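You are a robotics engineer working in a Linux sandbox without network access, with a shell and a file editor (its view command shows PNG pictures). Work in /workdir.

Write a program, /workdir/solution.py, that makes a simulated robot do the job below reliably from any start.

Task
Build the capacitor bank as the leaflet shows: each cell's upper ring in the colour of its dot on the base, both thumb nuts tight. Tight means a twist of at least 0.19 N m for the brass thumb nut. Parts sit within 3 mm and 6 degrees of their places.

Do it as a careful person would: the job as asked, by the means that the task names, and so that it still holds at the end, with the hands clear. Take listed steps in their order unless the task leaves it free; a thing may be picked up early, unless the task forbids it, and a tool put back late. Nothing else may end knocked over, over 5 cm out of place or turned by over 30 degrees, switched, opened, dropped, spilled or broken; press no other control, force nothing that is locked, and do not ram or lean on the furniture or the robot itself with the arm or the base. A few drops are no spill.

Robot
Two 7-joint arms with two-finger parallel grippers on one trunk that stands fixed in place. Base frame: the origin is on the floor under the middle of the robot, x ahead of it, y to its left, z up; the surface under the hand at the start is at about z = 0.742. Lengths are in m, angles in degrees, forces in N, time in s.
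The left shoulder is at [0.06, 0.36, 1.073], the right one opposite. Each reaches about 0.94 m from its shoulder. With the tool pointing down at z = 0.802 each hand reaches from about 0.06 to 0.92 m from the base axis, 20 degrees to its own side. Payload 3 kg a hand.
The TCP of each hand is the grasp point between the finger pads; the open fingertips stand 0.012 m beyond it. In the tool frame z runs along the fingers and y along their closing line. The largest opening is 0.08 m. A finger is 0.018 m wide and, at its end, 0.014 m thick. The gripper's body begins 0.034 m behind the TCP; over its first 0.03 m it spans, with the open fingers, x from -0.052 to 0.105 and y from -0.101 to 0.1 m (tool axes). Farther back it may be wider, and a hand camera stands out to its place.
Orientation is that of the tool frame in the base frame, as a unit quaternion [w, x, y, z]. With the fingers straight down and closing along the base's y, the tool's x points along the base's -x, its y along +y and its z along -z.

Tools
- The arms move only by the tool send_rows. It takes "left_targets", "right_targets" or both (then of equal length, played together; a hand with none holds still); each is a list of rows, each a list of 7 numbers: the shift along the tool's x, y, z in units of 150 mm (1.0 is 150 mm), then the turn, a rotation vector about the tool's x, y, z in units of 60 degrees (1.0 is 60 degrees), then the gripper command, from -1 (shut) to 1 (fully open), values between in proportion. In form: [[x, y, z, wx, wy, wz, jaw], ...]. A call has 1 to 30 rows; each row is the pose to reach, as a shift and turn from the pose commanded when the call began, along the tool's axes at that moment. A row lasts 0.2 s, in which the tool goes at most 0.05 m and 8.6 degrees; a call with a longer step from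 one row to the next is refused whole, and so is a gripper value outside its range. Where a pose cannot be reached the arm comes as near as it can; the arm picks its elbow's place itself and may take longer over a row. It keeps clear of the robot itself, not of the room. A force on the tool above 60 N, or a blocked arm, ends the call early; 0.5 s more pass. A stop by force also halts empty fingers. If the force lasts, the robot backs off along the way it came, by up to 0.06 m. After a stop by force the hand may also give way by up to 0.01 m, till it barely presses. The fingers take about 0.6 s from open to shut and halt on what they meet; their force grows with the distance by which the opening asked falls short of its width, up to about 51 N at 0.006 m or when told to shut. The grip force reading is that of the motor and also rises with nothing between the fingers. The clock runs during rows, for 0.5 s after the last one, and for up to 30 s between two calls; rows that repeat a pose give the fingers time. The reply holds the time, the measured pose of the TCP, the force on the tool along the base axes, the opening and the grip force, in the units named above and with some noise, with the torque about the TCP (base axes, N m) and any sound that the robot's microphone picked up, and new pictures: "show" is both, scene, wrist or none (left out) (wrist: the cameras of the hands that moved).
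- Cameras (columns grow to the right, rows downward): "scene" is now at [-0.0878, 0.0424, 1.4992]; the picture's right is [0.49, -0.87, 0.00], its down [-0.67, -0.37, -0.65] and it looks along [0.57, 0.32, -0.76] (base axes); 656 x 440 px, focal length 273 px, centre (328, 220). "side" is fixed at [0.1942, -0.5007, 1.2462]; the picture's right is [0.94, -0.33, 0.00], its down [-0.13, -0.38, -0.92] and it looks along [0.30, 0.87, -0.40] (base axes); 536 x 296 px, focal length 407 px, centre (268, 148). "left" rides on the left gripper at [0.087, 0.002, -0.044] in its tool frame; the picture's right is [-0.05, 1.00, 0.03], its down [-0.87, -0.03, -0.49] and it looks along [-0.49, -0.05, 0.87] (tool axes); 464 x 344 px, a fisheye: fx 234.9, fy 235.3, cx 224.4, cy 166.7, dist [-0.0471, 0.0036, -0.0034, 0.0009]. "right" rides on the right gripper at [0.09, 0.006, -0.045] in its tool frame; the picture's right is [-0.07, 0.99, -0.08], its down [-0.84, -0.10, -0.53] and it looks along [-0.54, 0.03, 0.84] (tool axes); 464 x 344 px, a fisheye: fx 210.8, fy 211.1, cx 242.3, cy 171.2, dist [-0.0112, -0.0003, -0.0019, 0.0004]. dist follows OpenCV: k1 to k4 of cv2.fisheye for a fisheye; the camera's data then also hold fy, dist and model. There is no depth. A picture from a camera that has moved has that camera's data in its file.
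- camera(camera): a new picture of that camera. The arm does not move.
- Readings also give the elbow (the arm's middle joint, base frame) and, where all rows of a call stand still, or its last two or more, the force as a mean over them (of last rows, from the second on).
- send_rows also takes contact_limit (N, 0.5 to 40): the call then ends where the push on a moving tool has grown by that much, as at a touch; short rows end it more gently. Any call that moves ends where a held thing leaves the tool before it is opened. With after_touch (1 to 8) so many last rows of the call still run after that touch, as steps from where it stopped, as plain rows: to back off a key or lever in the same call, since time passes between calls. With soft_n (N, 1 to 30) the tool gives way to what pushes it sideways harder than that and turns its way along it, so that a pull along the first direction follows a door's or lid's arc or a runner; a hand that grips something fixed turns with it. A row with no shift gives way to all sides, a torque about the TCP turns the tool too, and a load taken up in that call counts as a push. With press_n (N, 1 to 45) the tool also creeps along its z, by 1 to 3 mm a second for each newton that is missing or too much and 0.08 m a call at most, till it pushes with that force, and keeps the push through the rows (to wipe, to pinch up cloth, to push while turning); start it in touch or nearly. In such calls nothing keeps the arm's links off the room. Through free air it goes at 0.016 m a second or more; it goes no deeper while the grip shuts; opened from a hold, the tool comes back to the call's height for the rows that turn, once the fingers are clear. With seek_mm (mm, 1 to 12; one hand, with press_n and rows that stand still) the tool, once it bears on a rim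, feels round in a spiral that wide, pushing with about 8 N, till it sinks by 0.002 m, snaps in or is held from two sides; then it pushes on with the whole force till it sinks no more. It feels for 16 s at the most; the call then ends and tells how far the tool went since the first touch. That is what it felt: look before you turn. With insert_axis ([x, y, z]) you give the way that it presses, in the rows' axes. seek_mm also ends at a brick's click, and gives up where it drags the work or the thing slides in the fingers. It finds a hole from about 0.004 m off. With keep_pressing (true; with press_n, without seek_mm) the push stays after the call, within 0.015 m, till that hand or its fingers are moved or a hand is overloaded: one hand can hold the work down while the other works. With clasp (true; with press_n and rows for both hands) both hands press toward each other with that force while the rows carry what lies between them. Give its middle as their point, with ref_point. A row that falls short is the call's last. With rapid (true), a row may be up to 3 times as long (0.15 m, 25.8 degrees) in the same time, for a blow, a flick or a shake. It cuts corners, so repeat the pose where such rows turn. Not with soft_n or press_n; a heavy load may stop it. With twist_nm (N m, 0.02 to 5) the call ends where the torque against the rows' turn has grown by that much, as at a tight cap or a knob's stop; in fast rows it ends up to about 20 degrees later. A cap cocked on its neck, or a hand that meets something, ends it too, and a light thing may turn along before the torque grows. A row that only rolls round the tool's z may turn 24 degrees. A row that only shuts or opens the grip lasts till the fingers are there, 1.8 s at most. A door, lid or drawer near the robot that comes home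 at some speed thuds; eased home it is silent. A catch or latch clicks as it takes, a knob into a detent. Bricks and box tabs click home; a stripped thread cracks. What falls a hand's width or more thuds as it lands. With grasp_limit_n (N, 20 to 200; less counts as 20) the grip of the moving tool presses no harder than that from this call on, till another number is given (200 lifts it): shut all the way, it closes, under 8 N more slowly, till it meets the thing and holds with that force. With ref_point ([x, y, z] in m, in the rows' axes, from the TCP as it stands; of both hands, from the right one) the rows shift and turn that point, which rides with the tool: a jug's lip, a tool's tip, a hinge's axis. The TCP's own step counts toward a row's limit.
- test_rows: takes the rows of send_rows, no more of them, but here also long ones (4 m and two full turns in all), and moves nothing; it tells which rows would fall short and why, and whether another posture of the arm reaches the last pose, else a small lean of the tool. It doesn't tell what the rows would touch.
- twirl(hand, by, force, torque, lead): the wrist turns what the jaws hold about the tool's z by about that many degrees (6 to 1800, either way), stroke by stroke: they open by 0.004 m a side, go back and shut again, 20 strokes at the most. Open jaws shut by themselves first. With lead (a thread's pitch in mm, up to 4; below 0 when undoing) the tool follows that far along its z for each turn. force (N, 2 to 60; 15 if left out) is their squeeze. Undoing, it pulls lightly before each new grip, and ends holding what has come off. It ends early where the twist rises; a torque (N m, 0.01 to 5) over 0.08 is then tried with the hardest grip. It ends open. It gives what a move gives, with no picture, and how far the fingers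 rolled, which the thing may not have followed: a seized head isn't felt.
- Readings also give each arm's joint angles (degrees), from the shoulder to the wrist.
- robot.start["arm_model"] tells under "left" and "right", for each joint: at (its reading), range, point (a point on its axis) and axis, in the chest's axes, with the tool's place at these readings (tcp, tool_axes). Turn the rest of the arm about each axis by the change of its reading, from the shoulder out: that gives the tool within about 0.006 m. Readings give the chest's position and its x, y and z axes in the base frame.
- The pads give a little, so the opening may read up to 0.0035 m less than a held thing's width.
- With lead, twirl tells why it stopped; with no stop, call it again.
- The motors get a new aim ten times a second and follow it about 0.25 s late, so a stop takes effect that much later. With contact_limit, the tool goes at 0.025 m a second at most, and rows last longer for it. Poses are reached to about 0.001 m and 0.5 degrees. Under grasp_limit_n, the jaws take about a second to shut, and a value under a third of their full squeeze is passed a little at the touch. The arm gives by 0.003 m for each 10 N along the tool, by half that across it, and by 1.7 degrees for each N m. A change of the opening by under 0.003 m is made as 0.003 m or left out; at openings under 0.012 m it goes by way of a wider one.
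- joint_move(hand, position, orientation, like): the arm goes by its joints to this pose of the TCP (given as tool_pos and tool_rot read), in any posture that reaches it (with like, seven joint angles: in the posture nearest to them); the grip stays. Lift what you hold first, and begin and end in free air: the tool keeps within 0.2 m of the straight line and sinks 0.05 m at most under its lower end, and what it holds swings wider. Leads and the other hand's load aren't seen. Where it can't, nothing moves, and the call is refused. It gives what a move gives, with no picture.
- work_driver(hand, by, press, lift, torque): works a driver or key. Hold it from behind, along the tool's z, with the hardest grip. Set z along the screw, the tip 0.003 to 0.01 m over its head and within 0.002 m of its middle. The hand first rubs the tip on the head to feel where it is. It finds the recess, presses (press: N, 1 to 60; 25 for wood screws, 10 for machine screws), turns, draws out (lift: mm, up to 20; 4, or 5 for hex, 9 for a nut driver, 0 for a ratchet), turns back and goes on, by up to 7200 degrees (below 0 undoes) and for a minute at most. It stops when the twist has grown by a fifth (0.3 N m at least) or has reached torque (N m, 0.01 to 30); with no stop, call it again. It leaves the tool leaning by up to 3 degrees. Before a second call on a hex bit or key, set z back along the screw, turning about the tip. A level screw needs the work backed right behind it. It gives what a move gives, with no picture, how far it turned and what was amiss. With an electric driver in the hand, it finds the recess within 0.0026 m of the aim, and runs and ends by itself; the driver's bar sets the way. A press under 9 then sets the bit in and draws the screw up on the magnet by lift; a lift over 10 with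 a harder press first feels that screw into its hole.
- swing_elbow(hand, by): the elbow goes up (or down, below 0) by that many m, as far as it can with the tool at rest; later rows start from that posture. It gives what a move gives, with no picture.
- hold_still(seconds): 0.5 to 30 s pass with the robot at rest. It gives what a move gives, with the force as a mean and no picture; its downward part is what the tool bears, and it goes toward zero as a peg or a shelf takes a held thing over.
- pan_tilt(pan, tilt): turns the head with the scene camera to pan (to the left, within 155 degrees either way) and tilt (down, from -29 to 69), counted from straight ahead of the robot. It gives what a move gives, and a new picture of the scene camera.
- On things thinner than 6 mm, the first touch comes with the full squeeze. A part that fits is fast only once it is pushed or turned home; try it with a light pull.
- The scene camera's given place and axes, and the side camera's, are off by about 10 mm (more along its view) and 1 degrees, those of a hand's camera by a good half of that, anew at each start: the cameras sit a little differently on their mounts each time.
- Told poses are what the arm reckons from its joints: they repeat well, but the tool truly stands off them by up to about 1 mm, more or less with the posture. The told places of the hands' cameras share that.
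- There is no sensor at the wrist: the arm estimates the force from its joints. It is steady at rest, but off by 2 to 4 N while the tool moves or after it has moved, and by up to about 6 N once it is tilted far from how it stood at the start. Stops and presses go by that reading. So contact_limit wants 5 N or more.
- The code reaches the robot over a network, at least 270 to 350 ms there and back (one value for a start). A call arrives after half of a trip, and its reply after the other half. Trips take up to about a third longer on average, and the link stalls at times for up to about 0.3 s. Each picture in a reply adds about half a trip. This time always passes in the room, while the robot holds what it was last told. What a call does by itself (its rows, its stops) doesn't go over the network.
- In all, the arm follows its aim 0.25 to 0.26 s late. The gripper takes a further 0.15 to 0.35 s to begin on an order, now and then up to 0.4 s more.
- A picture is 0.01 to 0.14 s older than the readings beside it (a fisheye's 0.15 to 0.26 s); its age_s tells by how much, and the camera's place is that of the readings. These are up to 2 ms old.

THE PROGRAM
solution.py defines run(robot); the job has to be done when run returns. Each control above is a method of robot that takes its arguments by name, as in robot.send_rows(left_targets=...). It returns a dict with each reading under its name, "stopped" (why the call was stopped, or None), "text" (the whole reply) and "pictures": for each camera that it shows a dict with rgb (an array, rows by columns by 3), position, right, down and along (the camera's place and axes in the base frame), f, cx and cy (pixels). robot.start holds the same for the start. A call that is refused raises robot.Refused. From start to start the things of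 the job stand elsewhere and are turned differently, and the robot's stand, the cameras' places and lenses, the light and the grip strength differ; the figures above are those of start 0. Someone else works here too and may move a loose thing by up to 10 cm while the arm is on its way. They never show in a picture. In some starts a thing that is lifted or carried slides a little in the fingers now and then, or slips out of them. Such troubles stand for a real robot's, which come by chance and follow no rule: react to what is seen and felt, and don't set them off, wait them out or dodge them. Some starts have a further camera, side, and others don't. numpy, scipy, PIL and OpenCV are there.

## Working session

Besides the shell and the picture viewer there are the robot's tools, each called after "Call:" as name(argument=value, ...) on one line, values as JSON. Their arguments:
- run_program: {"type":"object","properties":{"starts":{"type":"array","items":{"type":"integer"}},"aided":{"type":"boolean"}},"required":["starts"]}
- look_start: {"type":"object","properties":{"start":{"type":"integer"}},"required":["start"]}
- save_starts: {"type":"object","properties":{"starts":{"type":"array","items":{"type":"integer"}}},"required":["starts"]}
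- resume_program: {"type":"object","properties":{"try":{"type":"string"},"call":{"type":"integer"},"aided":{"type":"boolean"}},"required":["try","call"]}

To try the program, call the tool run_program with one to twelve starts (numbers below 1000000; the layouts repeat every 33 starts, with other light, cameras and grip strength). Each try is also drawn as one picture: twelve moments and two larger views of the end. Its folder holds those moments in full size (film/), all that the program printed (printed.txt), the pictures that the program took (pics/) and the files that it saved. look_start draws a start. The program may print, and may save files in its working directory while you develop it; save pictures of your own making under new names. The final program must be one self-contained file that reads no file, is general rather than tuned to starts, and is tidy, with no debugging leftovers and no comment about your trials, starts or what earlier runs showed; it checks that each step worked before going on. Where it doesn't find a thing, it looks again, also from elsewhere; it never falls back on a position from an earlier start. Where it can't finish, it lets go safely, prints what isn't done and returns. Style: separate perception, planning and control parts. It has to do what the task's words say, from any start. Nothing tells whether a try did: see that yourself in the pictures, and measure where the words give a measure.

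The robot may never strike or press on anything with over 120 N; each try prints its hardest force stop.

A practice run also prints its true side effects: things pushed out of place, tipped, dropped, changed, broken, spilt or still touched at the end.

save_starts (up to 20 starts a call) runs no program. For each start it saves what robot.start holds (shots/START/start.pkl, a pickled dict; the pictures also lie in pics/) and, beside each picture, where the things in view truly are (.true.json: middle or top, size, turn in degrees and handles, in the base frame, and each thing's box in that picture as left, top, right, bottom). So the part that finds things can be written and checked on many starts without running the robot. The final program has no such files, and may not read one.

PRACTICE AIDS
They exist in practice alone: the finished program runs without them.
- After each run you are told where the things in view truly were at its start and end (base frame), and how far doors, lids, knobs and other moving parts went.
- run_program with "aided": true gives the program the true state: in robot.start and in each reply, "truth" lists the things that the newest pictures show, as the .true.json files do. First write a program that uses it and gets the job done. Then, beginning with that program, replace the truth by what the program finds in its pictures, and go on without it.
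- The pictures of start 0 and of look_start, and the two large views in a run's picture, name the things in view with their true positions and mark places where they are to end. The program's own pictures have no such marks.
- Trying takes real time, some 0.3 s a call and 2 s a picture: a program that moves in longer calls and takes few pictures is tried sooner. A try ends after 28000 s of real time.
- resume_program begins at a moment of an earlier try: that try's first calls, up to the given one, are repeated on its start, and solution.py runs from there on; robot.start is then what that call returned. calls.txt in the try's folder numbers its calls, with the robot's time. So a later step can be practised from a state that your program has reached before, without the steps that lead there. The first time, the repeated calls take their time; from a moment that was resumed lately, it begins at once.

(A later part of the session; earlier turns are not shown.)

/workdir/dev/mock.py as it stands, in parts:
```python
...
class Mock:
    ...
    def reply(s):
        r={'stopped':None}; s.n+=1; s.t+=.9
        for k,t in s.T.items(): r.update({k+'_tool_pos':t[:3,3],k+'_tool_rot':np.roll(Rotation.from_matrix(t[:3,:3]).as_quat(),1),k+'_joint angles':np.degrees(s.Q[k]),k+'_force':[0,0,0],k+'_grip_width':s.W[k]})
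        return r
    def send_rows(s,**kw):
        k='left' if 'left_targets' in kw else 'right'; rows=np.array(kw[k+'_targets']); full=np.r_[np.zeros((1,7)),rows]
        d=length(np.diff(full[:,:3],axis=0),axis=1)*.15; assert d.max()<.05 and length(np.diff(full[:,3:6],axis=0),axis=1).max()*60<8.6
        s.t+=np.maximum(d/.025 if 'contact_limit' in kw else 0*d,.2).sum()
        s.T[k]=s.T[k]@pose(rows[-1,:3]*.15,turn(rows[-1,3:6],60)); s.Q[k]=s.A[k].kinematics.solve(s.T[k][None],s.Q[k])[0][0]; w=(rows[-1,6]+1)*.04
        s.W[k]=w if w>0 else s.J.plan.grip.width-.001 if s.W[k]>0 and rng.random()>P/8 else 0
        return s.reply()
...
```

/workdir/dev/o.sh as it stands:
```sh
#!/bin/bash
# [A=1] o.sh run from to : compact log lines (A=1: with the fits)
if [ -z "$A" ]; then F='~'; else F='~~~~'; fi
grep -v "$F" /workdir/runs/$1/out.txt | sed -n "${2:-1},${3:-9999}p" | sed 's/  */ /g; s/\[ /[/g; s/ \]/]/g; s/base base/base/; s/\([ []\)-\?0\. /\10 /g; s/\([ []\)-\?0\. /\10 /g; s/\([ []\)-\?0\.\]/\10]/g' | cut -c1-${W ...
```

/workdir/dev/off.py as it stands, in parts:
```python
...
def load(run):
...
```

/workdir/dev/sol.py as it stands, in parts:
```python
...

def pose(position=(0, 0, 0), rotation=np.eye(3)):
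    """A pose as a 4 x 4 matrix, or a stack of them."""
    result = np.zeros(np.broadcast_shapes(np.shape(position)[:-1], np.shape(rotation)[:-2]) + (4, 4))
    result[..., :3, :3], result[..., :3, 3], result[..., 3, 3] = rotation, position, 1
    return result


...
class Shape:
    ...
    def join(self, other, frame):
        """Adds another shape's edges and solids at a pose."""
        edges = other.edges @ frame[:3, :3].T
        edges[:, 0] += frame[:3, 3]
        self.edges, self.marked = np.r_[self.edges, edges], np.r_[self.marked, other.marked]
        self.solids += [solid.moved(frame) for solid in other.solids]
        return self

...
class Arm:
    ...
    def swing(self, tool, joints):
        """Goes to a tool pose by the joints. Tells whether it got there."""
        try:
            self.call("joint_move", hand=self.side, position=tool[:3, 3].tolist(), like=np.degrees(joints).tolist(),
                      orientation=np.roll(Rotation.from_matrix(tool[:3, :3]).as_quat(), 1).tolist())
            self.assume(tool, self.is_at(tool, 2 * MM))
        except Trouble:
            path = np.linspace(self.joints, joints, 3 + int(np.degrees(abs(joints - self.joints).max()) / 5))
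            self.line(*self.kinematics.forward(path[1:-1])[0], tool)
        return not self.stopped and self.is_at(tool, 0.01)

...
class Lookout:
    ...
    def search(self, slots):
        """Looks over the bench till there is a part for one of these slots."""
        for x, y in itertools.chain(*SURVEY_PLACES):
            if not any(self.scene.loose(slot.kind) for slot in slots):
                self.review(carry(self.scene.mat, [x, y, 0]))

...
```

View /workdir/runs/016_start18/film.png

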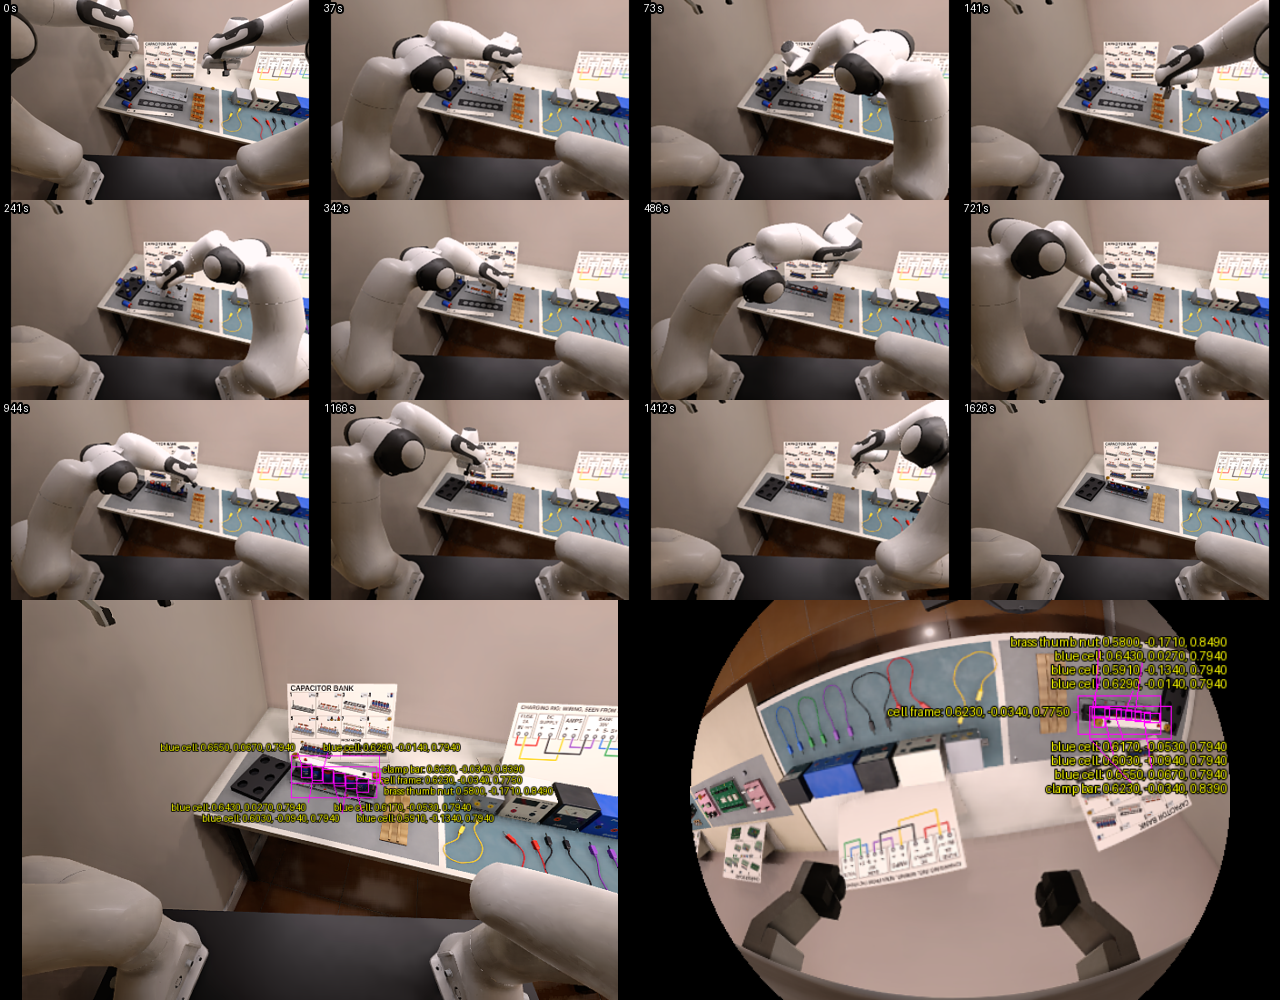

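```bash
cd /workdir && cat > dev/calls.py <<'E'
"""calls.py run from to [t] : compact list of calls"""
import sys,pickle,numpy as np
from scipy.spatial.transform import Rotation
np.set_printoptions(suppress=True, precision=1, linewidth=200)
L=pickle.load(open(f'/workdir/runs/{sys.argv[1]}/log.pkl','rb'))
only=[a[5:] for a in sys.argv if a.startswith('only=')]
for i in range(int(sys.argv[2]),min(len(L),int(sys.argv[3])+1)):
    n,kw,r=L[i]
    if n=='camera' or (only and n not in only): continue
    s=kw.get('hand') or ('left' if 'left_targets' in kw else 'right')
    if 'refused' in r: print(i,n,r); continue
    o={k:(v if not isinstance(v,list) else len(v)) for k,v in kw.items() if k not in('position','orientation','like','hand')}
    R=Rotation.from_quat(np.roll(r[s+'_tool_rot'],-1)).as_matrix()
    t=f"{i} {n[:5]} {s[0]} {list(o.values())} t{r['clock']:.0f} p{np.array(r[s+'_tool_pos'])*1e3} yaw{np.degrees(np.arctan2(-R[1,0],-R[0,0])):.0f} z{np.degrees(R[:2,2])} F{np.array(r[s+'_force'])} w{r[s+'_grip_width']*1e3:.1f}"
    if 'j' in sys.argv: t+=f" J{np.array(r[s+'_joint angles']).round().astype(int)}"
    if 'm' in sys.argv: t+=f" M{r[s+'_moment']}"
    print(' '.join(t.split()).replace('[ ','[').replace(' ]',']'),(r.get('stopped') or '')[:50])
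    if 't' in sys.argv: print('    ',r['text'])
E
python3 dev/calls.py 016_start18 556 565 j; python3 dev/calls.py 016_start18 605 614 j m; python3 dev/calls.py 016_start18 612 612 t; python3 dev/calls.py 016_start18 610 610 t | cut -c1-300
```

```text
556 send_ l [5, 10] t1268 p[667.4 106.9 875.4] yaw-17 z[-0.1 -0.5] F[1.2 -0.1 -1.1] w25.2 J[23 32 -1 102 1 45 4] 
558 send_ l [3, 10] t1270 p[669.2 105.3 871.3] yaw-17 z[1. -0.4] F[0.8 0.6 -0.9] w25.2 J[24 33 -1 103 1 43 5] 
559 send_ l [7, 6] t1272 p[668.9 105.2 868.6] yaw-17 z[0.9 -0.4] F[0.5 -0.2 -0.7] w25.2 J[24 33 -1 103 1 43 5] stopped in row 6 (left hand): the force on the too
561 twirl l [1080, 0.25, 1.0] t1339 p[667. 105.9 868.9] yaw162 z[0.5 -1.2] F[0.5 -0.4 0.3] w39.7 J[-10 40 37 102 -30 48 -157] 
563 twirl l [1080, 0.25, 1.0] t1363 p[667.6 105. 867.4] yaw128 z[0.4 -1.5] F[-0.4 0.1 -0.1] w24.6 J[-16 43 43 101 -36 50 -188] the arm was blocked (forearm on something outside)
565 send_ l [9] t1367 p[637.6 45.5 895.3] yaw128 z[0.5 -1.5] F[-0.3 0.7 -0.4] w24.4 J[-11 41 46 102 -35 52 -182] 
605 send_ r [3, 10] t1437 p[585.3 -169.4 873.] yaw-17 z[0.6 -0.1] F[0.5 0.4 -2.1] w24.9 J[22 19 -2 126 0 35 37] M[-0.12, 0.14, -0.1] 
606 send_ r [7, 6] t1439 p[584.9 -169.5 865.9] yaw-17 z[0.6 -0.2] F[0.5 0.4 -2.] w24.9 J[22 20 -2 126 0 34 37] M[-0.13, 0.21, -0.08] stopped in row 7 (right hand): the force on the to
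608 twirl r [1080, 0.25, 1.0] t1506 p[585. -168.9 863.4] yaw-117 z[-0. -0.2] F[1.1 2.2 -1.6] w40.0 J[60 27 -40 124 28 38 119] M[-0.31, 0.16, -0.12] 
610 twirl r [1080, 0.25, 1.0] t1577 p[579.6 -173.2 862.6] yaw-118 z[-0. 0.5] F[0.7 1.5 -1.3] w58.9 J[60 25 -40 126 28 37 118] M[-0.3, 0.19, -0.2] 
612 twirl r [1080, 0.25, 1.0] t1610 p[579.8 -171.5 861.9] yaw-98 z[0.1 0.7] F[1.5 3.1 -1.8] w39.1 J[53 23 -32 126 22 36 102] M[-0.31, 0.13, -0.21] the twist at the wrist rose to the torque asked fo
614 send_ r [9] t1613 p[580.2 -231.8 895.4] yaw-98 z[0.1 0.8] F[2. 2.6 -1.1] w39.1 J[51 17 -37 130 17 38 99] M[-0.38, 0.42, -0.15] 
612 twirl r [1080, 0.25, 1.0] t1610 p[579.8 -171.5 861.9] yaw-98 z[0.1 0.7] F[1.5 3.1 -1.8] w39.1 the twist at the wrist rose to the torque asked fo
     clock: 1609.5
left_tool_pos: [0.3641, 0.2609, 1.3732]
left_tool_rot: [0.001, -0.515, 0.857, 0.001]
left_force: [0.2, 0.6, -0.2]
left_mean force: [0.17, 0.67, -0.23]
left_moment: [-0.25, 0.15, 0.09]
left_grip_width: 0.08
left_grip_force: 0.0
left_joint angles: [15.7, -33.7, 1.4, 105.5, 0.7, 108.3, 79.1]
left_elbow: [-0.0429, 0.3871, 1.3821]
right_tool_pos: [0.5798, -0.1715, 0.8619]
right_tool_rot: [-0.004, 0.752, 0.659, 0.005]
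right_force: [1.5, 3.1, -1.8]
right_mean force: [1.51, 3.1, -1.91]
right_moment: [-0.31, 0.13, -0.21]
right_grip_width: 0.0391
right_grip_force: 0.0
right_joint angles: [52.9, 23.3, -32.4, 126.2, 22.5, 35.6, 101.6]
right_elbow: [0.2092, -0.236, 1.3359]
chest position: [-0.0001, 0.0001, 1.073]
chest axes: [[1.0, 0.0, 0.0], [0.0, 1.0, 0.0], [0.0, 0.0, 1.0]]
head pan, tilt: [2.3, 49.6]
stops so far: 1
fingers rolled: 169.0
strokes: 3
stopped: the twist at the wrist rose to the torque asked for
610 twirl r [1080, 0.25, 1.0] t1577 p[579.6 -173.2 862.6] yaw-118 z[-0. 0.5] F[0.7 1.5 -1.3] w58.9 
     clock: 1576.7
left_tool_pos: [0.3641, 0.2609, 1.3732]
left_tool_rot: [0.001, -0.515, 0.857, 0.001]
left_force: [0.7, 0.5, -0.7]
left_mean force: [0.59, 0.68, -0.66]
left_moment: [-0.13, 0.17, 0.08]
left_grip_width: 0.08
left_grip_force: 0.1
left_joint angles: [15.8, -33.7, 1.4, 105.5, 0.7, 108.3, 79.1]
left_elbow: [-0.0429, 0.3871, 1.3821]
right_tool_pos: [0.5796, -0.1732, 0.8626]
right_tool_rot: [-0.004, 0.858, 0.514, 0.002]
right_force: [0.7, 1.5, -1.3]
right_mean force: [0.16, 1.46, -1.9]
right_moment: [-0.3, 0.19, -0.2]
right_grip_width: 0.0589
right_grip_force: 0.1
right_joint angles: [60.1, 25.4, -39.7, 125.8, 27.9, 37.3, 118.4]
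right_elbow: [0.2021, -0.2191, 1.331]
chest position: [-0.0001, 0.0001, 1.073]
chest axes: [[1.0, 0.0, 0.0], [0.0, 1.0, 0.0], [0.0, 0.0, 1.0]]
head pan, tilt: [2.3, 49.6]
stops so far: 1
fingers rolled: 900.0
strokes: 6
```

```bash
cd /workdir && W=120 dev/o.sh 016_start14 | grep -v "grip [0-9]" | head -230
```

```text
right hand: link to lower link 2
 [75] t=104 cost 0.2 at [529.73 -187.21 749.84] tilt 0/0 grip [0 0 9.47]
 [91] sink [0.4 0.2 3.1] True miss [0.6 3.2 0.1]
 [92] KEY the right tool went since the first touch: [-0.0032, 0.0001, -0.0011]
 [94] sink [-2.5 0.8 -1.7] False miss [2.4 -0.4 1.]
 [102] lower link 2 [0.9 0 0.2] [0.8 0.4 0]
right hand: link to lower link 1
 [102] t=186 cost 1.5 at [574.84 -192.15 749.32] tilt 10/10 grip [0 0 10.85]
 [118] sink [0.7 -0.2 3.2] True miss [0.9 3.3 0.3]
 [119] KEY the right tool went since the first touch: [-0.0109, -0.0023, -0.0041]
 [121] sink [-9.6 -1.6 -1.] True miss [9.3 -0.6 0.5]
 [126] sink [0.5 1.1 3.4] True miss [1.8 3.2 0.3]
 [127] KEY the right tool went since the first touch: [-0.0006, 0.0003, -0.0002]
 [129] sink [0.3 1.9 3.2] True miss [3.1 3. 0.5]
 [134] sink [1.5 0.6 3.2] True miss [1.7 3.2 0.2]
 [135] KEY the right tool went since the first touch: [-0.0005, -0.0012, -0.0002]
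 [137] sink [1.7 0.3 3.1] True miss [2.1 3.4 0.4]
 [142] sink [1.1 0.8 2.9] True miss [2.7 2.8 0.2]
 [143] KEY the right tool went since the first touch: [-0.0009, 0.0003, -0.0001]
 [145] sink [0.2 1.4 2.8] True miss [3. 2.9 0.4]
trouble: the lower link 1 does not go in
 [160] t=337 cost 3.8 at [349.75 -495.51 1362.77] tilt 10/11 grip [-1.94 -0.39 10.46]
 [168] sink [0.1 0.1 -0.1] False miss [1.6 -0.4 0.5]
 [176] lower link 3 [0.7 0 0.2] [-0.6 0.3 0]
left hand: link to lower link 1
 [176] t=381 cost 4.0 at [478.9 -192.89 748.32] tilt 30/30 grip [0 0 12.36]
 [193] sink [0.4 -0.1 2.1] True miss [1.5 2.8 15.]
 [194] KEY the left tool went since the first touch: [0.0023, 0.0091, -0.0025]
trouble: the link has slipped
 [210] t=459 cost 7.6 at [381.44 341.65 1357.82] tilt 30/49 grip [2.52 -0.7 20.5]
 [218] sink [0.2 -0.4 0.5] False miss [1.1 2.3 12.8]
 [219] KEY the left tool went since the first touch: [0.0009, 0.0029, -0.0009]
 [221] sink [1. 1.8 -1.7] False miss [0.5 -1.1 10.4]
 [229] lower link 1 [0.5 0 0.1] [0.1 -0.5 0]
left hand: frame to cell frame
 [229] t=524 cost 0.2 at [508.97 102.52 734.99] tilt 0/0 grip [0 0 9.25]
 [245] sink [0.2 0.4 68.9] False miss [0.3 68.7 0.3]
 [247] sink [0.5 0.2 0.5] False miss [0.1 0.1 0.3]
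 [255] cell frame [0.2 0 0.1] [0.1 0.1 0]
left hand: cell to a free spot
 [255] t=573 cost 6.2 at [800.35 453.22 747.27] tilt 11/11 grip [-1.99 0 14.94]
trouble: there is no clear way for the arm
 [276] t=640 cost 1.1 at [373.74 312.84 1371.94] tilt 11/5 grip [-2.51 -0.66 14.82]
left hand: cell to cell 3
 [282] t=668 cost 3.5 at [499.15 72.72 747.27] tilt 46/45 grip [-4.95 0 4.95]
 [298] sink [0 0.2 0.1] False miss [0.8 0.1 2.4]
 [306] cell 3 [0.5 0 0] [0.5 -0.2 0]
left hand: cell to a free spot
 [306] t=738 cost 8.7 at [643.77 455.62 747.27] tilt 10/0 grip [0 20.5 0]
left hand: cell to cell 5
 [320] t=806 cost 3.2 at [507.41 -67.39 752.93] tilt 35/55 grip [-1.64 0 25.7]
 [337] sink [0.5 0.3 0.1] False miss [0.6 0 0.4]
 [346] cell 5 [0.7 0 0] [0.4 0.6 0]
left hand: cell to cell 4
 [346] t=871 cost 0.4 at [592.07 282.62 770.32] tilt 0/0 grip [0 0 -18.89]
 [362] sink [0.3 -0.3 0.6] False miss [1.8 0.4 0.9]
 [370] cell 4 [0.9 0 0] [0.6 -0.7 0]
left hand: cell to cell 2
 [370] t=937 cost 0.4 at [539.5 362.19 770.22] tilt 0/0 grip [0 0 -18.89]
 [386] sink [0.9 -0.1 0.5] False miss [0.7 0.4 0.1]
 [394] cell 2 [0.4 0 0] [0.3 -0.2 0]
left hand: cell to cell 6
 [394] t=993 cost 0.6 at [459.26 311.94 770.66] tilt 5/5 grip [0.17 0 -26.55]
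 [410] sink [0.1 0 0.2] False miss [1.2 0.4 0.6]
 [418] cell 6 [0.9 0 0] [0.9 0.3 0]
left hand: cell to cell 1
 [442] t=1093 cost 8.9 at [474.61 463.67 747.27] tilt 25/65 grip [-6.34 0 27.51]
 [459] sink [0.3 -0.2 -0.3] False miss [0.8 0.2 0.9]
 [467] cell 1 [1. 0 0] [1. -0.1 0]
right hand: link to upper link 1
 [467] t=1178 cost 1.7 at [674.14 -184.91 751.5] tilt 10/10 grip [0 0 10.85]
 [484] sink [0.5 0.3 0.3] False miss [0.7 1.4 0.9]
 [492] upper link 1 [0.3 0 0.3] [-0.1 0.3 0]
right hand: link to upper link 2
 [492] t=1228 cost 0.2 at [630.3 -182.22 749.54] tilt 0/0 grip [0 0 9.47]
 [508] sink [0.1 0 0] False miss [1.5 0.7 0.2]
 [516] upper link 2 [0.9 0 0.1] [0.5 0.8 0]
right hand: red post to red post
 [516] t=1276 cost 0.0 at [695.17 -84.16 741.13] tilt 0/0 grip [0 0 8.22]
 [532] sink [0.2 -0.1 -0.6] False miss [5.5 -3.2 11.2]
 [540] red post [1.1 0 0] [1. -0.5 0]
right hand: black post to black post
 [540] t=1325 cost 0.0 at [458.34 -314.93 741.13] tilt 0/0 grip [0 0 8.22]
 [556] sink [1.1 0.5 3.3] True miss [3.3 2. 4.2]
 [564] black post [0.4 0 0] [0.2 0.4 0]
right hand: bar to clamp bar
 [564] t=1374 cost 0.2 at [425.82 60. 734.52] tilt 0/0 grip [0 0 9.72]
 [581] sink [-0.8 0.2 7.1] False miss [1. 10.9 1.3]
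 [583] sink [-0.8 0.3 1.2] False miss [0.9 3.3 0.8]
 [591] clamp bar [0.3 0.1 0.2] [-0.1 0.3 0]
right hand: nut to right thumb nut
 [591] t=1424 cost 0.0 at [585.4 -290.82 736.88] tilt 0/0 grip [0 0 10.58]
 [607] nut on [-0.4 0.5 8.8] [1.2 -0.2 -0.1]
 [608] KEY fingers rolled: 1000.0
 [608] KEY strokes: 7
 [608] twirl [-0.6 0.1 9.1] [1.2 -0.4 0.4] 0.0
 [610] KEY fingers rolled: 900.0
 [610] KEY strokes: 6
 [610] twirl [-1.7 -0.1 8.2] [1.1 0.2 0.4] 0.0
 [612] twirl [-1.6 -0.7 6.1] [1.2 -0.4 0.6] 0.0
 [614] KEY fingers rolled: 720.0
 [614] twirl [-3.1 -0.4 4.4] [0.8 0 -0.2] 0.0
 [616] twirl STOP the twist at the wrist rose to the torque asked for
 [616] KEY fingers rolled: 476.0
 [616] KEY strokes: 8
 [616] twirl [-0.2 2. 3.] [0.3 -1.6 -0.1] 0.0
trouble: the right thumb nut is not to be seen in its place
right hand: nut to right thumb nut
 [637] t=1811 cost 0.6 at [696.14 -323.89 736.88] tilt 0/0 grip [0 0 10.58]
trouble: the bank is not where it was
 [668] right thumb nut [0.9 -2.6 2.6] [-0.6 0.7 -3.2]
trouble: the right thumb nut does not sit right
 [668] t=1872 cost 0.4 at [349.23 -495.03 1362.57] tilt 0/1 grip [0.69 -0.42 9.94]
trouble: the nut has slipped
 [693] right thumb nut [0.2 -2.6 1.7] [0.1 -0.2 -3.]
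trouble: the right thumb nut does not sit right
 [693] t=1914 cost 0.4 at [351.02 -495.61 1361.87] tilt 0/0 grip [-0.89 -0.43 10.72]
right hand: nut to right thumb nut
 [699] t=1935 cost 0.1 at [601.97 -45.76 830.25] tilt 2/0 grip [0 0 10.58]
 [708] t=1950 cost 0.1 at [606.76 -40.21 867.82] tilt 2/5 grip [-10.16 0.06 14.49]
trouble: the bank is not where it was
 [711] send_rows STOP stopped in row 4 (right hand): the held thing left the tool
right hand: nut to right thumb nut
 [723] t=1973 cost 0.2 at [545.24 -98.69 736.88] tilt 0/0 grip [0 0 10.58]
trouble: the bank is not where it was
 [748] t=2026 cost 0.7 at [351.69 -495.46 1362.35] tilt 0/1 grip [-1.05 -0.39 10.64]
 [756] nut on [0 -0.1 9.5] [1.2 -0.4 0]
 [757] twirl STOP the grip shut on nothing
 [757] KEY fingers rolled: 670.0
 [757] KEY strokes: 4
 [757] twirl [-1.3 -0.9 10.8] [-0.4 -0.6 1.] 0.0
 [765] right thumb nut [3.3 0 0] [0 -3.3 0]
trouble: the right thumb nut does not sit right
 [785] right thumb nut [0.8 0 0] [-0.4 -0.8 0]
left hand: nut to left thumb nut
 [785] t=2138 cost 0.0 at [465.48 -47. 736.88] tilt 0/0 grip [0 0 10.58]
trouble: the left hand did not get down: stopped in row 4 (left hand): the force on the tool changed by as much as was a
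 [812] t=2193 cost 0.5 at [378.02 329.13 1361.91] tilt 0/2 grip [-1.74 -0.46 11.64]
trouble: the left hand did not get down: stopped in row 4 (left hand): the force on the tool changed by as much as was a
giving up: dev limit
 [838] joint_move REFUSED it found no way there; nothing moved
not done: left thumb nut
cpu 325.1
```

```bash
cd /workdir && cat > dev/sum.py <<'E'
"""sum.py run [from] [to]: one line a transfer"""
import sys,re
lo=int(sys.argv[2]) if len(sys.argv)>2 else 0; hi=int(sys.argv[3]) if len(sys.argv)>3 else 99999
out=[];cur='';i=0
for l in open(f'/workdir/runs/{sys.argv[1]}/out.txt'):
    if '~' in l: continue
    l=' '.join(l.split()).replace('[ ','[').replace(' ]',']'); l=re.sub(r'-?0\.(?=[ \]])',lambda m:'0',l); l=re.sub(r'(\d)\.(?=[ \]])',r'\1',l)
    m=re.match(r'\[(\d+)\] (.*)',l)
    if m: i=int(m[1]); l=m[2]
    if not lo<=i<=hi: continue
    if ' hand: ' in l and not l.startswith('trouble'): out.append(cur); cur=f"{i} {l[0].upper()} {l.split(' to ')[1].replace('lower link ','LL').replace('upper link ','UL') if 'free' not in l else l.split(': ')[1].replace(' to a free spot','>free')}"
    elif l.startswith('t='): w=l.split(); cur+=f" c{w[2]} {w[w.index('tilt')+1]}"
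    elif l.startswith('sink'): cur+=' s'+('!' if 'True' in l else '')+l.split('miss ')[1]
    elif l.startswith('grip'): pass
    elif 'went since' in l: cur+=' seek'+str([round(float(x)*1e3) for x in re.findall(r'-?\d+\.?\d*',l.split(': ')[1])]).replace(',','')
    elif l.startswith('KEY'):
        if not re.search('strokes|rolled|stops so',l): cur+=' '+l
    elif l.startswith('trouble'): cur+=f' **{i} {l[9:].replace("the ","")[:48]}**'
    elif re.match(r'(lower link|upper link|cell|red post|black post|clamp bar|left thumb|right thumb)[^\[]*\[',l): cur+=' ='+re.findall(r'\[.*?\]',l)[0]
    else: cur+=' | '+l[:110]
print('\n'.join(x for x in out+[cur] if x))
E
for s in 15 16 19 20; do echo "== $s"; python3 dev/sum.py 016_start$s; done
```

```text
== 15
0 R LL2 c0.2 0/0 s[0.5 0 0.3] =[0.3 0 0.2]
100 R LL1 c0.9 0/0 s[0.5 0.2 0.3] =[0.8 0 0.1]
124 L LL3 c1.3 0/0 | joint_move REFUSED it found no way there; nothing moved s[0.3 0.2 0.1] =[0.7 0 0]
151 L cell frame c0.2 0/0 s[0.5 79.5 0.1] s[0.5 -0.2 0.2] =[0.5 0 0.1]
177 L cell 4 c0.3 0/0 s[1 0.6 0.2] =[0.9 0 0]
201 R cell 1 c5.0 36/55 s[0.5 0.2 0.3] =[0.4 0 0]
238 R cell>free c7.9 27/27
245 L cell 3 c4.5 46/45 s[1.7 0.5 0.6] =[0.4 0 0]
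277 L cell 2 c0.3 0/0 s[1.4 0.4 0.4] =[0.7 0 0]
301 L cell 6 c0.7 5/5 s[0.9 0.9 0.4] =[1.1 0 0]
325 L cell>free c9.7 15/18
370 R cell 5 c6.6 45/45 s![4.9 17.8 3.6] | send_rows STOP stopped in row 3 (right hand): it sank and bears again, or is held from two sides seek[0 -5 -18] s[8.3 2.2 2.1] s![0.9 1.9 3.2] =[1.1 0 0]
411 R UL1 c1.4 0/0 s[1.2 0.1 0.7] =[0.7 0 0.7]
435 L UL2 c0.6 0/0 s[1.2 0.3 0.7] =[0.8 0 0.2]
460 L red post c0.0 0/0 s[4.6 4.1 9.5] seek[1 -1 0] s[4 3.8 9.5] s![1.2 7.5 12.4] seek[-4 0 0] s[4 4.2 25.7] s[8 4.2 5.9] s[7.3 -2.9 12.5] **497 red post does not go in** c0.5 0/14 s[7.8 5.8 9.8] s[0.6 -0.3 0.5] =[1 0 0]
533 L black post c0.8 24/24 s[1.6 1.2 5.2] =[0.7 0 0]
557 L clamp bar c0.2 0/0 s[1 9.7 0.2] s[0.8 0.6 0.4] =[0.4 0.1 0.1]
584 L right thumb nut c0.0 0/0 | nut on [-0.2 -0.3 10] [-2.1 0.1 -0.2] | twirl STOP the grip shut on nothing | twirl [1.3 -1.2 8] [-0.8 1.3 1.7] 0.0 **601 right thumb nut is not to be seen in its place**
601 R left thumb nut c0.4 0/0 | nut on [-0.2 0.5 9.6] [-0.1 0.9 -0.1] | twirl [-0.3 0 7] [0.9 1.6 0.1] 0.0 | twirl [-1 -0.2 4.7] [2 0.7 0.1] 0.0 | twirl [-1.3 0.2 2.4] [1.8 1.2 0.1] 0.0 | twirl STOP the twist at the wrist rose to the torque asked for | twirl [-1 0.2 1] [2.3 1.3 0.4] 0.0 =[0.6 -3.5 0.3] **655 left thumb nut does not sit right** =[3.3 0 0] **675 left thumb nut does not sit right**
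675 L right thumb nut c0.0 0/0 c0.0 0/8 **684 bank is not where it was** | send_rows STOP stopped in row 6 (left hand): the held thing left the tool KEY heard: thud
687 L nut>free c3.0 20/20 **699 left hand did not get down: stopped in row 5 (le**
699 R nut>free c3.7 20/20 **717 nut is not where it was**
717 R nut>free c4.9 20/20 **736 nut is not where it was**
736 R nut>free c6.5 20/20 c0.7 20/26
763 R right thumb nut c0.0 0/0 | nut on [-0.3 0 12.1] [1.2 -0.7 1.2] | twirl [-2.3 -0.1 10.9] [1.2 0.1 -1] 0.0 | twirl [-3.6 0.2 10] [0.1 -1 -0.6] 0.0 | twirl STOP the twist at the wrist rose to the torque asked for | twirl [-2.4 0.1 8.7] [1.8 -0.4 0.1] 0.0 =[0.3 0 0] **797 no nut can be brought into its place** | giving up: dev limit | not done: left thumb nut | cpu 362.2
== 16
0 L LL2 c0.6 0/0 s[0.5 0.1 0.5] =[0.3 0 0]
108 L LL3 c1.0 10/10 s[0.9 -0.1 0.4] =[0.1 0 0.1]
132 L LL1 c1.9 0/0 s[1.2 1.5 0.6] =[0.2 0 0.2]
156 L cell frame c0.2 0/0 s[0.2 78.1 0.2] s[0.2 -0.3 0.1] =[0.3 0 0.1]
182 L cell 3 c3.4 45/45 s[2.7 1.7 1.3] =[1.1 0 0]
206 L cell>free c5.7 5/11
213 L cell 5 c3.5 45/45 s[0.3 0.4 1.5] =[0.7 0 0]
244 L cell>free c9.7 21/5
251 L cell 1 c5.2 45/45 s[1 0.9 0.5] =[0.9 0 0]
283 L cell 2 c0.3 0/0 s[0.3 0.4 0.4] =[0.4 0 0]
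307 L cell 4 c0.4 0/0 **307 cell is not where it was**
307 L cell 4 c0.4 0/0 **323 cell is not where it was**
323 L cell 4 c0.4 0/0 s[0.7 0.2 0.1] =[0.8 0 0]
363 L cell 6 c0.6 5/5 s[0.4 0.1 0.7] =[0.5 0 0]
387 R UL2 c4.1 30/30 s[0.2 0.4 0.2] =[0.3 0 0.6]
412 R link>free c5.5 0/0
419 L UL1 c2.1 0/0 s![0.2 1.3 1.2] =[1 0 0.6]
451 L black post c0.4 16/16 | joint_move REFUSED it found no way there; nothing moved s[2.3 0 4.8] =[0.5 0 0]
477 L red post c2.5 24/24 **484 red post has slid too far in fingers** c1.4 24/40 s[7.6 -4.3 17.7] s[8.4 -2.9 22] s[2.1 0 7.2] **522 red post is not to be seen in its place** **522 no red post can be brought into its place** **522 no red post can be brought into its place** **522 no red post can be brought into its place** **522 no red post can be brought into its place** **522 no red post can be brought into its place** | giving up: dev limit | not done: red post, clamp bar, left thumb nut, right thumb nut | cpu 368.8
== 19
0 R LL2 c0.2 0/0 s[0.7 0.1 0.2] =[0.5 0 0]
99 R LL1 c1.0 10/10 s[0.2 -0.1 0.2] =[0.6 0 0.1]
123 L LL3 c1.4 10/10 s![0.8 -0.2 0.1] =[0.3 0 0.1]
148 L cell frame c0.6 0/0 s[0.3 78.7 0.4] s[0.4 0.1 0.3] =[0.1 0 0.1]
174 L cell>free c5.9 5/5
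182 L cell 1 c3.2 36/55 s[0.3 0.2 0.7] =[0.9 0 0]
214 L cell>free c7.9 21/5
221 L cell 5 c3.2 36/55 s[0.8 0 0.2] =[1.2 0 0]
252 L cell>free c11.5 0/10
259 R cell 3 c4.1 27/65 s[0.5 1.5 0.5] =[0.4 0 0]
292 R cell 2 c0.6 5/5 s[0.4 0.3 0.1] =[1 0 0]
316 L cell 4 c0.8 0/0 s[0.4 0.8 0.3] =[0.3 0 0]
341 L cell 6 c0.6 5/5 s[2.6 0.4 1.5] =[1.1 0 0]
365 L UL2 c0.2 0/0 s[0.4 0.8 1.6] =[0.8 0 1.3]
389 L UL1 c0.2 0/0 s[0.9 0.3 0.6] =[0.9 0 0.7]
413 L red post c0.0 0/0 s[6.9 -4.3 8.8] s[3.6 -2.3 14.7] =[0.6 0 0]
442 L black post c0.4 16/16 **442 there is no clear way for arm**
442 R black post c1.7 32/32 s![1.4 6 11.5] seek[0 0 0] s![2 5.6 11.4] s![1.1 1.6 0.8] =[0.7 0 0]
491 R clamp bar c0.2 0/0 s![1 16.4 0.1] s![1.8 17.4 0.2] s![2.1 16.5 0.1] s![3.9 19.3 0.6] s![2.1 16.6 0.3] s![0.4 16.6 0.3] s![2.9 16.7 0.4] s![3.8 19.1 0.8] **543 clamp bar does not go in** c3.1 0/0 s![0.6 16.3 0.3] s![1.6 16.4 0.3] s![3 16.5 0.3] s![1.2 16.6 0.2] s![2.5 16 0.2] s![2.9 16.3 0.3] s![1.9 16.6 0.2] s![3.5 16.7 0.6] s![1.7 16.4 0.4] **605 clamp bar does not go in** c0.6 0/0
620 R clamp bar c3.2 10/10 s![0.9 16.6 0.3] s![1.3 16.6 0.2] s![5.8 16.6 0.3] s![2.4 19.2 0.6] s![3.1 19.2 0.6] s![1.2 19.2 0.6] s![4.2 17.3 0.4] s![3.6 19.2 0.6] **678 clamp bar does not go in** c6.4 10/10 s![0.9 18.7 0.5] s![0.5 19 0.6] s![1.5 18.9 0.6] s![0.8 18.9 0.5] s![0.7 18.9 0.6] s![1.7 18.9 0.5] s![4.4 16.6 0.2] s![2.6 19 0.6] **738 clamp bar does not go in** c2.4 10/9
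755 R clamp bar c5.3 0/0 s![1 16.5 0.1] s![1.9 16.7 0.1] s![2 16.6 0.2] s![1.8 16.4 0.1] s![3.2 16.6 0.4] s![1.6 16.4 0.4] s![1.8 16.7 0.6] s![5 19.2 0.8] **813 clamp bar does not go in** c7.5 0/1 s![0.4 16.4 0.2] s![2.2 16.6 0.5] s[2.8 16.6 0.6] s![0.8 16.4 0.3] s![1 16.3 0.3] s![3.4 16.2 0.3] s![3.6 16.8 0.6] s![1.7 16.4 0.4] **873 clamp bar does not go in** c1.1 0/1
888 R clamp bar c5.7 10/10 s![1.3 16.3 0.1] s![1.9 16.3 0.1] s[1.8 17 0.6] s![1.8 16.4 0.1] s![2.8 16.4 0.1] s![1.7 16.3 0.2] s![0.9 17 0.6] s![3.9 18.8 0.6] **946 clamp bar does not go in** c8.6 10/10 s![0.8 16.4 0.4] s![1.2 16.6 0.8] s![3.5 16.9 0.8] s![1.4 16.3 0.1] s![0.8 16.4 0.6] s![1.6 16.8 0.5] s![3.4 16.5 0.4] s![3.3 16.2 0.4] **1008 clamp bar does not go in** | joint_move REFUSED it found no way there; nothing moved c2.4 10/10
1025 R clamp bar c7.2 10/10 s![1.5 16.7 0.2] s![2.3 16.8 0.2] s![2.4 16.7 0.2] s![2.9 17.7 0.4] s![3.2 17.6 0.4] s![1.4 17 0.5] s[1.9 16.7 0.5] s![3.7 17.6 0.4] **1083 clamp bar does not go in** | giving up: there were too many troubles | not done: clamp bar, left thumb nut, right thumb nut | cpu 326.4
== 20
0 L LL2 c0.6 0/0 s[0.6 -0.5 0.3] =[0.5 0 0.2]
108 L LL3 c1.6 10/10 s![2.3 -0.6 0.4] =[0 0 0.1]
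132 L LL1 c2.3 10/10 s![0.9 3.2 0.3] | send_rows STOP stopped in row 3 (left hand): it sank and bears again, or is held from two sides seek[-3 1 -4] s[3.1 -0.6 0.4] =[0.3 0 0.4]
159 L cell frame c0.2 0/0 s[0.2 67.4 0.2] s[0.5 0.1 0.1] =[0.4 0 0.1]
185 L cell>free c6.9 5/11
193 L cell 5 c4.3 35/55 s[0.9 0.7 1.4] =[0.8 0 0]
225 L cell>free c6.9 5/5
232 L cell 1 c4.3 27/65 s[6.5 0.2 12] s[0.8 -0.7 0.2] =[0.6 0 0]
268 L cell>free c9.0 10/10 c3.6 10/6
277 L cell 3 c3.2 45/45 s[0.6 0 0.5] =[0.7 0 0]
306 L cell 4 c0.4 0/0 s[1.7 0.2 0.7] =[2.1 0 0]
330 L cell 2 c0.4 0/0 s[0.5 0.7 0.6] =[0.5 0 0]
354 L cell 6 c0.6 5/5 s[1 0.8 0.6] =[0.3 0 0]
378 L UL2 c0.2 0/0 s[2 -0.1 0.4] =[1.2 0 0]
402 L UL1 c0.2 0/0 s[0.6 0.2 0.7] =[0.3 0 0.3]
426 L black post c0.0 0/0 s![6.8 -1.7 1.3] s[8.8 0 12.2] s[1.9 -0.4 1.2] KEY heard: thud, thud KEY heard: thud **455 black post is not to be seen in its place**
455 L red post c0.2 8/8 s[5.3 -2.6 6.7] =[0.7 0 0] **498 no black post can be brought into its place** **498 no black post can be brought into its place** **498 no black post can be brought into its place** **498 no black post can be brought into its place** **498 no black post can be brought into its place** | giving up: dev limit | not done: black post, clamp bar, left thumb nut, right thumb nut | cpu 413.5
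```

```bash
cd /workdir && export OMP_NUM_THREADS=1 OPENBLAS_NUM_THREADS=1 && cat dev/show.py; python3 dev/calls.py 016_start15 590 603 j; A=1 dev/o.sh 016_start15 | awk -F'[][]' '$2>=586 && $2<=603'
```

```text
"""show.py run [raw] [crop=l,t,r,b] [k=scale] [c=cols] idx... : pictures of a run with the fits drawn in"""
import sys; sys.path.insert(0,'/workdir/dev')
from dims import *
def load_t(run):
    L,E,V=load(run); T=pickle.load(open(f'/workdir/runs/{run}/trace.pkl','rb'))
    sc=[t[7] for t in T if t[1] in('see','held')][0]
    T=[t[:7]+(sc,)+t[8:] if t[1]=='base' else t for t in T]
    for t in T:
        if t[1] in('see','base','held') and t[0] in V: V[t[0]].eye.correction=t[8]
    return L,E,V,T
def shape_of(kind,s): return base_shape(s) if kind=='base' else kit_shapes(s)[kind]
if __name__=='__main__':
    run=sys.argv[1]; a=sys.argv[2:]; o=dict(x.split('=') for x in a if '=' in x); L,E,V,T=load_t(run); k=float(o.get('k',1.4)); ims=[]
    l,t_,r,b=map(int,o.get('crop','0,0,464,344').split(','))
    for i in [int(x) for x in a if x.isdigit()]:
        v=V[i]; im=(255*(v.rgb.clip(0,255)/255)**.75).astype(np.uint8)[t_:b,l:r,::-1]; im=cv2.resize(im,None,fx=k,fy=k,interpolation=cv2.INTER_CUBIC)
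        for t in T:
            if t[0]==i and t[1] in('see','base','held') and 'raw' not in a:
                sh=shape_of(t[2],t[7]); e,_=sh.facing(carry(inverse(t[4]),v.place)); P=carry(t[4],e[:,0]); P=P[v.shows(P,[Solid(*s) for s in t[5]])]
                for p in (v.project(P)-[l,t_]+.5)*k-.5: cv2.circle(im,tuple(np.rint(p*8).astype(int)),6,{'see':(255,0,255),'base':(0,255,255),'held':(0,255,0)}[t[1]],-1,cv2.LINE_AA,3)
        cv2.putText(im,str(i),(4,16),0,.55,(0,255,255),2); ims.append(im)
    sheet(ims,min(len(ims),int(o.get('c',2))))
590 send_ l [8, 8] t1325 p[621.7 -169.6 760.] yaw-21 z[0. 0.] F[-1.9 0.4 1.8] w42.0 J[44 67 -1 58 1 55 22] 
591 send_ l [3] t1327 p[621.7 -169.6 760.1] yaw-21 z[0. 0.] F[-2.1 0.5 1.7] w26.5 J[44 67 -1 58 1 55 22] 
592 send_ l [12] t1330 p[621.3 -169.7 911.2] yaw-21 z[0. 0.] F[-1.7 -1.2 -1.] w26.5 J[44 52 0 62 0 66 22] 
594 joint l [] t1333 p[526.9 -71.8 910.3] yaw0 z[-0.1 -0.] F[-1.3 -0.7 0.1] w26.5 J[44 26 -1 108 1 47 42] 
596 send_ l [5, 10] t1336 p[529.1 -71.7 885.6] yaw0 z[0.7 0.] F[-1.2 0.2 -0.3] w26.5 J[44 28 -1 108 0 43 43] 
598 send_ l [3, 10] t1338 p[528.5 -71.6 882.6] yaw0 z[0.7 0.] F[-1.5 -0.9 0.9] w26.5 J[44 28 -1 108 0 43 43] 
599 send_ l [7, 6] t1340 p[527.7 -71.6 879.7] yaw0 z[0.7 0.] F[-2.1 0.1 -0.2] w26.5 J[44 29 -1 108 0 42 43] stopped in row 6 (left hand): the force on the too
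601 twirl l [1080, 0.25, 1.0] t1366 p[529.5 -72.5 877.6] yaw-80 z[0.6 0.1] F[-0.8 1.3 1.7] w0.0 J[29 30 15 108 -12 43 -29] the grip shut on nothing
603 send_ l [8] t1369 p[528.6 -72.5 947.1] yaw-80 z[0.6 0.1] F[-2. -1.3 -0.1] w0.0 J[28 24 17 106 -9 51 -31] 
 [587] ~see nut d [0.5 0 0] r [0 0 0] sup 0.90 0.81
 [587] ~see nut d [0.5 0 0] r [0 0 0] sup 0.91 0.82
 [589] ~see nut d [0.5 -0.5 -0.1] r [0 0 0] sup 0.77 0.59
 [589] ~see nut d [0.5 -0.5 -0.1] r [0 0 0] sup 0.77 0.59
 [591] grip 26.5 28.1 14.0
 [593] ~held nut d [1.1 0.3 -0.7] r [-0.1 0.3 0] sup 0.91 0.00
 [595] ~held nut d [0.8 0 -0.4] r [0 0.4 0] sup 0.83 0.00
 [595] ~base d [0.1 0.6 -0.3] r [0 0 0.1] sup 0.78 0.00
 [597] ~held nut d [-0.2 0.1 0.1] r [-0.1 0.1 0] sup 0.90 0.00
 [597] ~base d [-0.2 0.2 0.2] r [0 0 0] sup 0.71 0.00
 [600] ~held nut d [0 0.1 0] r [0 -0.1 0] sup 0.84 0.00
 [600] ~base d [0.1 0 0.1] r [0 0 0] sup 0.65 0.00
 [600] nut on [-0.2 -0.3 10.] [-2.1 0.1 -0.2]
 [601] twirl STOP the grip shut on nothing
 [601] KEY fingers rolled: 260.0
 [601] KEY strokes: 2
 [601] twirl [1.3 -1.2 8.] [-0.8 1.3 1.7] 0.0
```

```bash
cd /workdir && export OMP_NUM_THREADS=1 OPENBLAS_NUM_THREADS=1 && python3 dev/show.py 016_start15 raw crop=130,120,350,320 k=1.9 c=3 589 593 597 600 602 && cp v/m.png v/a.png && python3 dev/calls.py 016_start15 630 650 j only=twirl && python3 dev/show.py 016_start15 raw crop=130,120,350,320 k=1.9 c=3 638 640 642 644 646 ; python3 - <<'E'
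import cv2,numpy as np
a=cv2.imread('/workdir/v/a.png'); b=cv2.imread('/workdir/v/m.png'); print(a.shape,b.shape)
E
```

```text
641 twirl r [1080, 0.25, 1.0] t1500 p[523.9 235.5 877.4] yaw-61 z[0. 0.3] F[0.9 1.6 0.1] w42.7 J[57 50 -7 71 6 59 110] 
643 twirl r [1080, 0.25, 1.0] t1566 p[523.2 235.3 875.1] yaw-51 z[0.1 -0.] F[2. 0.7 0.1] w41.7 J[56 50 -5 71 5 59 101] 
645 twirl r [1080, 0.25, 1.0] t1631 p[522.9 235.7 872.8] yaw-52 z[0. -0.3] F[1.8 1.2 0.1] w41.7 J[56 51 -5 71 5 59 102] 
647 twirl r [1080, 0.25, 1.0] t1693 p[523.2 235.7 871.4] yaw101 z[-0.5 -0.5] F[2.3 1.3 0.4] w41.7 J[39 53 20 70 -18 61 -41] the twist at the wrist rose to the torque asked fo
(760, 1254, 3) (760, 1254, 3)Traceback (most recent call last):
  File "/workdir/dev/show.py", line 16, in <module>
    v=V[i]; im=(255*(v.rgb.clip(0,255)/255)**.75).astype(np.uint8)[t_:b,l:r,::-1]; im=cv2.resize(im,None,fx=k,fy=k,interpolation=cv2.INTER_CUBIC)
      ~^^^
KeyError: 638
```

View /workdir/v/a.png

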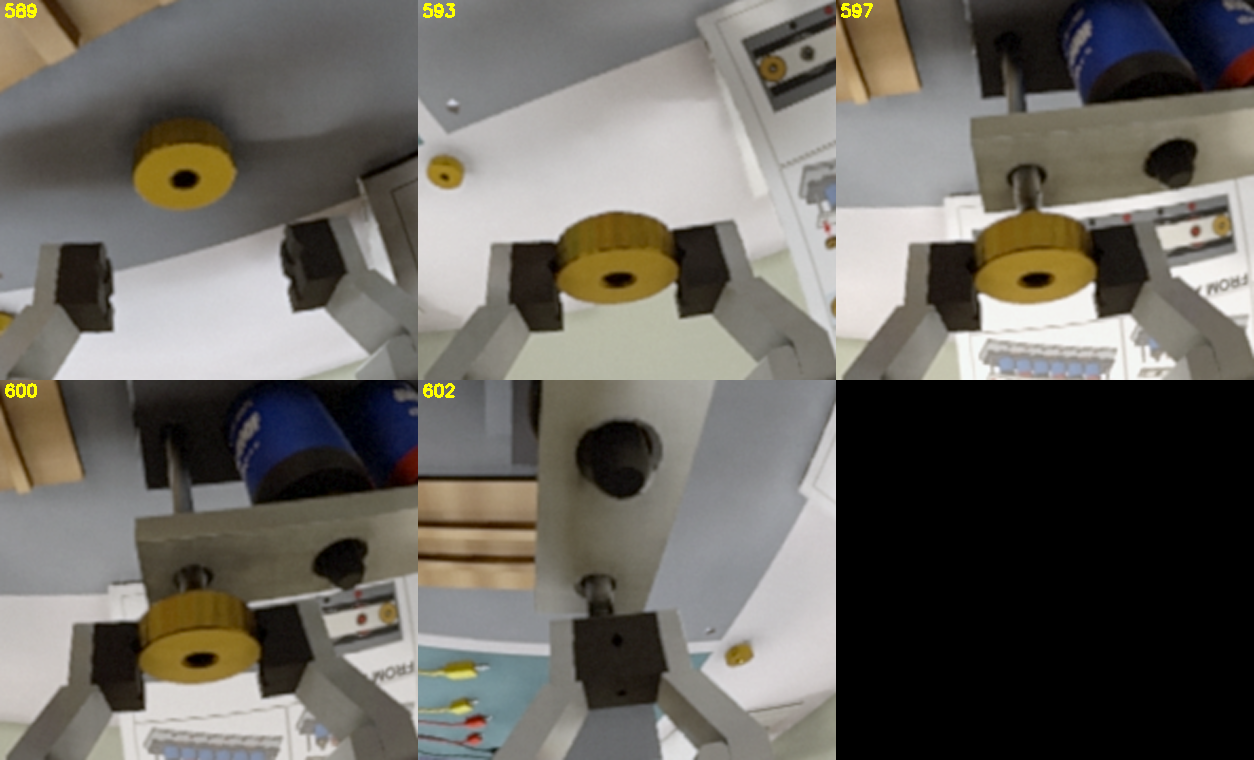

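```bash
cd /workdir && export OMP_NUM_THREADS=1 OPENBLAS_NUM_THREADS=1 && A=1 dev/o.sh 016_start20 | awk -F'[][]' '$2>=428 && $2<=456' | cut -c1-90; python3 dev/show.py 016_start20 crop=160,170,320,300 k=2.6 c=3 431 435 437 439 442 447
```

```text
 [429] ~see black post d [0.1 0.3 0] r [0 0 0] sup 0.86 0.51
 [429] ~see black post d [0.1 0.4 0] r [0 0 0] sup 0.86 0.51
 [431] ~see black post d [0.3 -0.2 -0.3] r [0 0 0] sup 0.86 0.65
 [431] ~see black post d [0.3 -0.2 -0.3] r [0 0 0] sup 0.86 0.66
 [433] grip 8.1 9.1 14.0
 [435] ~held black post d [-0.7 0.2 0] r [0 3.6 0] sup 0.82 0.00
 [438] ~held black post d [-0.7 0.1 0.3] r [0 2.2 0] sup 0.70 0.00
 [438] ~base d [-0.1 0.2 -0.1] r [0 0 0] sup 0.73 0.00
 [440] ~held black post d [2.3 0 -1.9] r [0 -1.6 0] sup 0.73 0.00
 [440] ~base d [-0.3 0 -0.1] r [0 0 0] sup 0.68 0.00
 [443] ~held black post d [-6.2 0 4.2] r [0 1.2 0] sup 1.00 0.00
 [443] ~base d [-0.2 0 0] r [0 0 0.1] sup 0.67 0.00
 [443] sink [0.2 -0.2 1.8] True miss [6.8 -1.7 1.3]
 [445] ~held black post d [-3.8 0 0.8] r [0 15.2 0] sup 0.64 0.00
 [445] ~base d [0.1 0 0] r [0 0 0] sup 0.67 0.00
 [448] ~held black post d [-5.7 0 6.2] r [0 12.4 0] sup 0.77 0.00
 [448] ~base d [-0.3 0.1 0.1] r [0 0 0.1] sup 0.53 0.00
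 [448] sink [1.1 -0.2 1.9] False miss [8.8 0 12.2]
 [450] ~held black post d [-6.4 0 -0.3] r [0 -12.7 0] sup 0.68 0.00
 [450] ~base d [0.1 0.2 0.3] r [0 0 -0.1] sup 0.56 0.00
 [453] ~held black post d [1.3 0 -0.7] r [0 -1.3 0] sup 0.75 0.00
 [453] ~base d [0.2 -0.3 0.2] r [0 0 0] sup 0.55 0.00
 [453] sink [1.1 -0.5 -0.8] False miss [1.9 -0.4 1.2]
 [454] KEY heard: thud, thud
 [455] KEY heard: thudTraceback (most recent call last):
  File "/workdir/dev/show.py", line 16, in <module>
    v=V[i]; im=(255*(v.rgb.clip(0,255)/255)**.75).astype(np.uint8)[t_:b,l:r,::-1]; im=cv2.resize(im,None,fx=k,fy=k,interpolation=cv2.INTER_CUBIC)
      ~^^^
KeyError: 437
```

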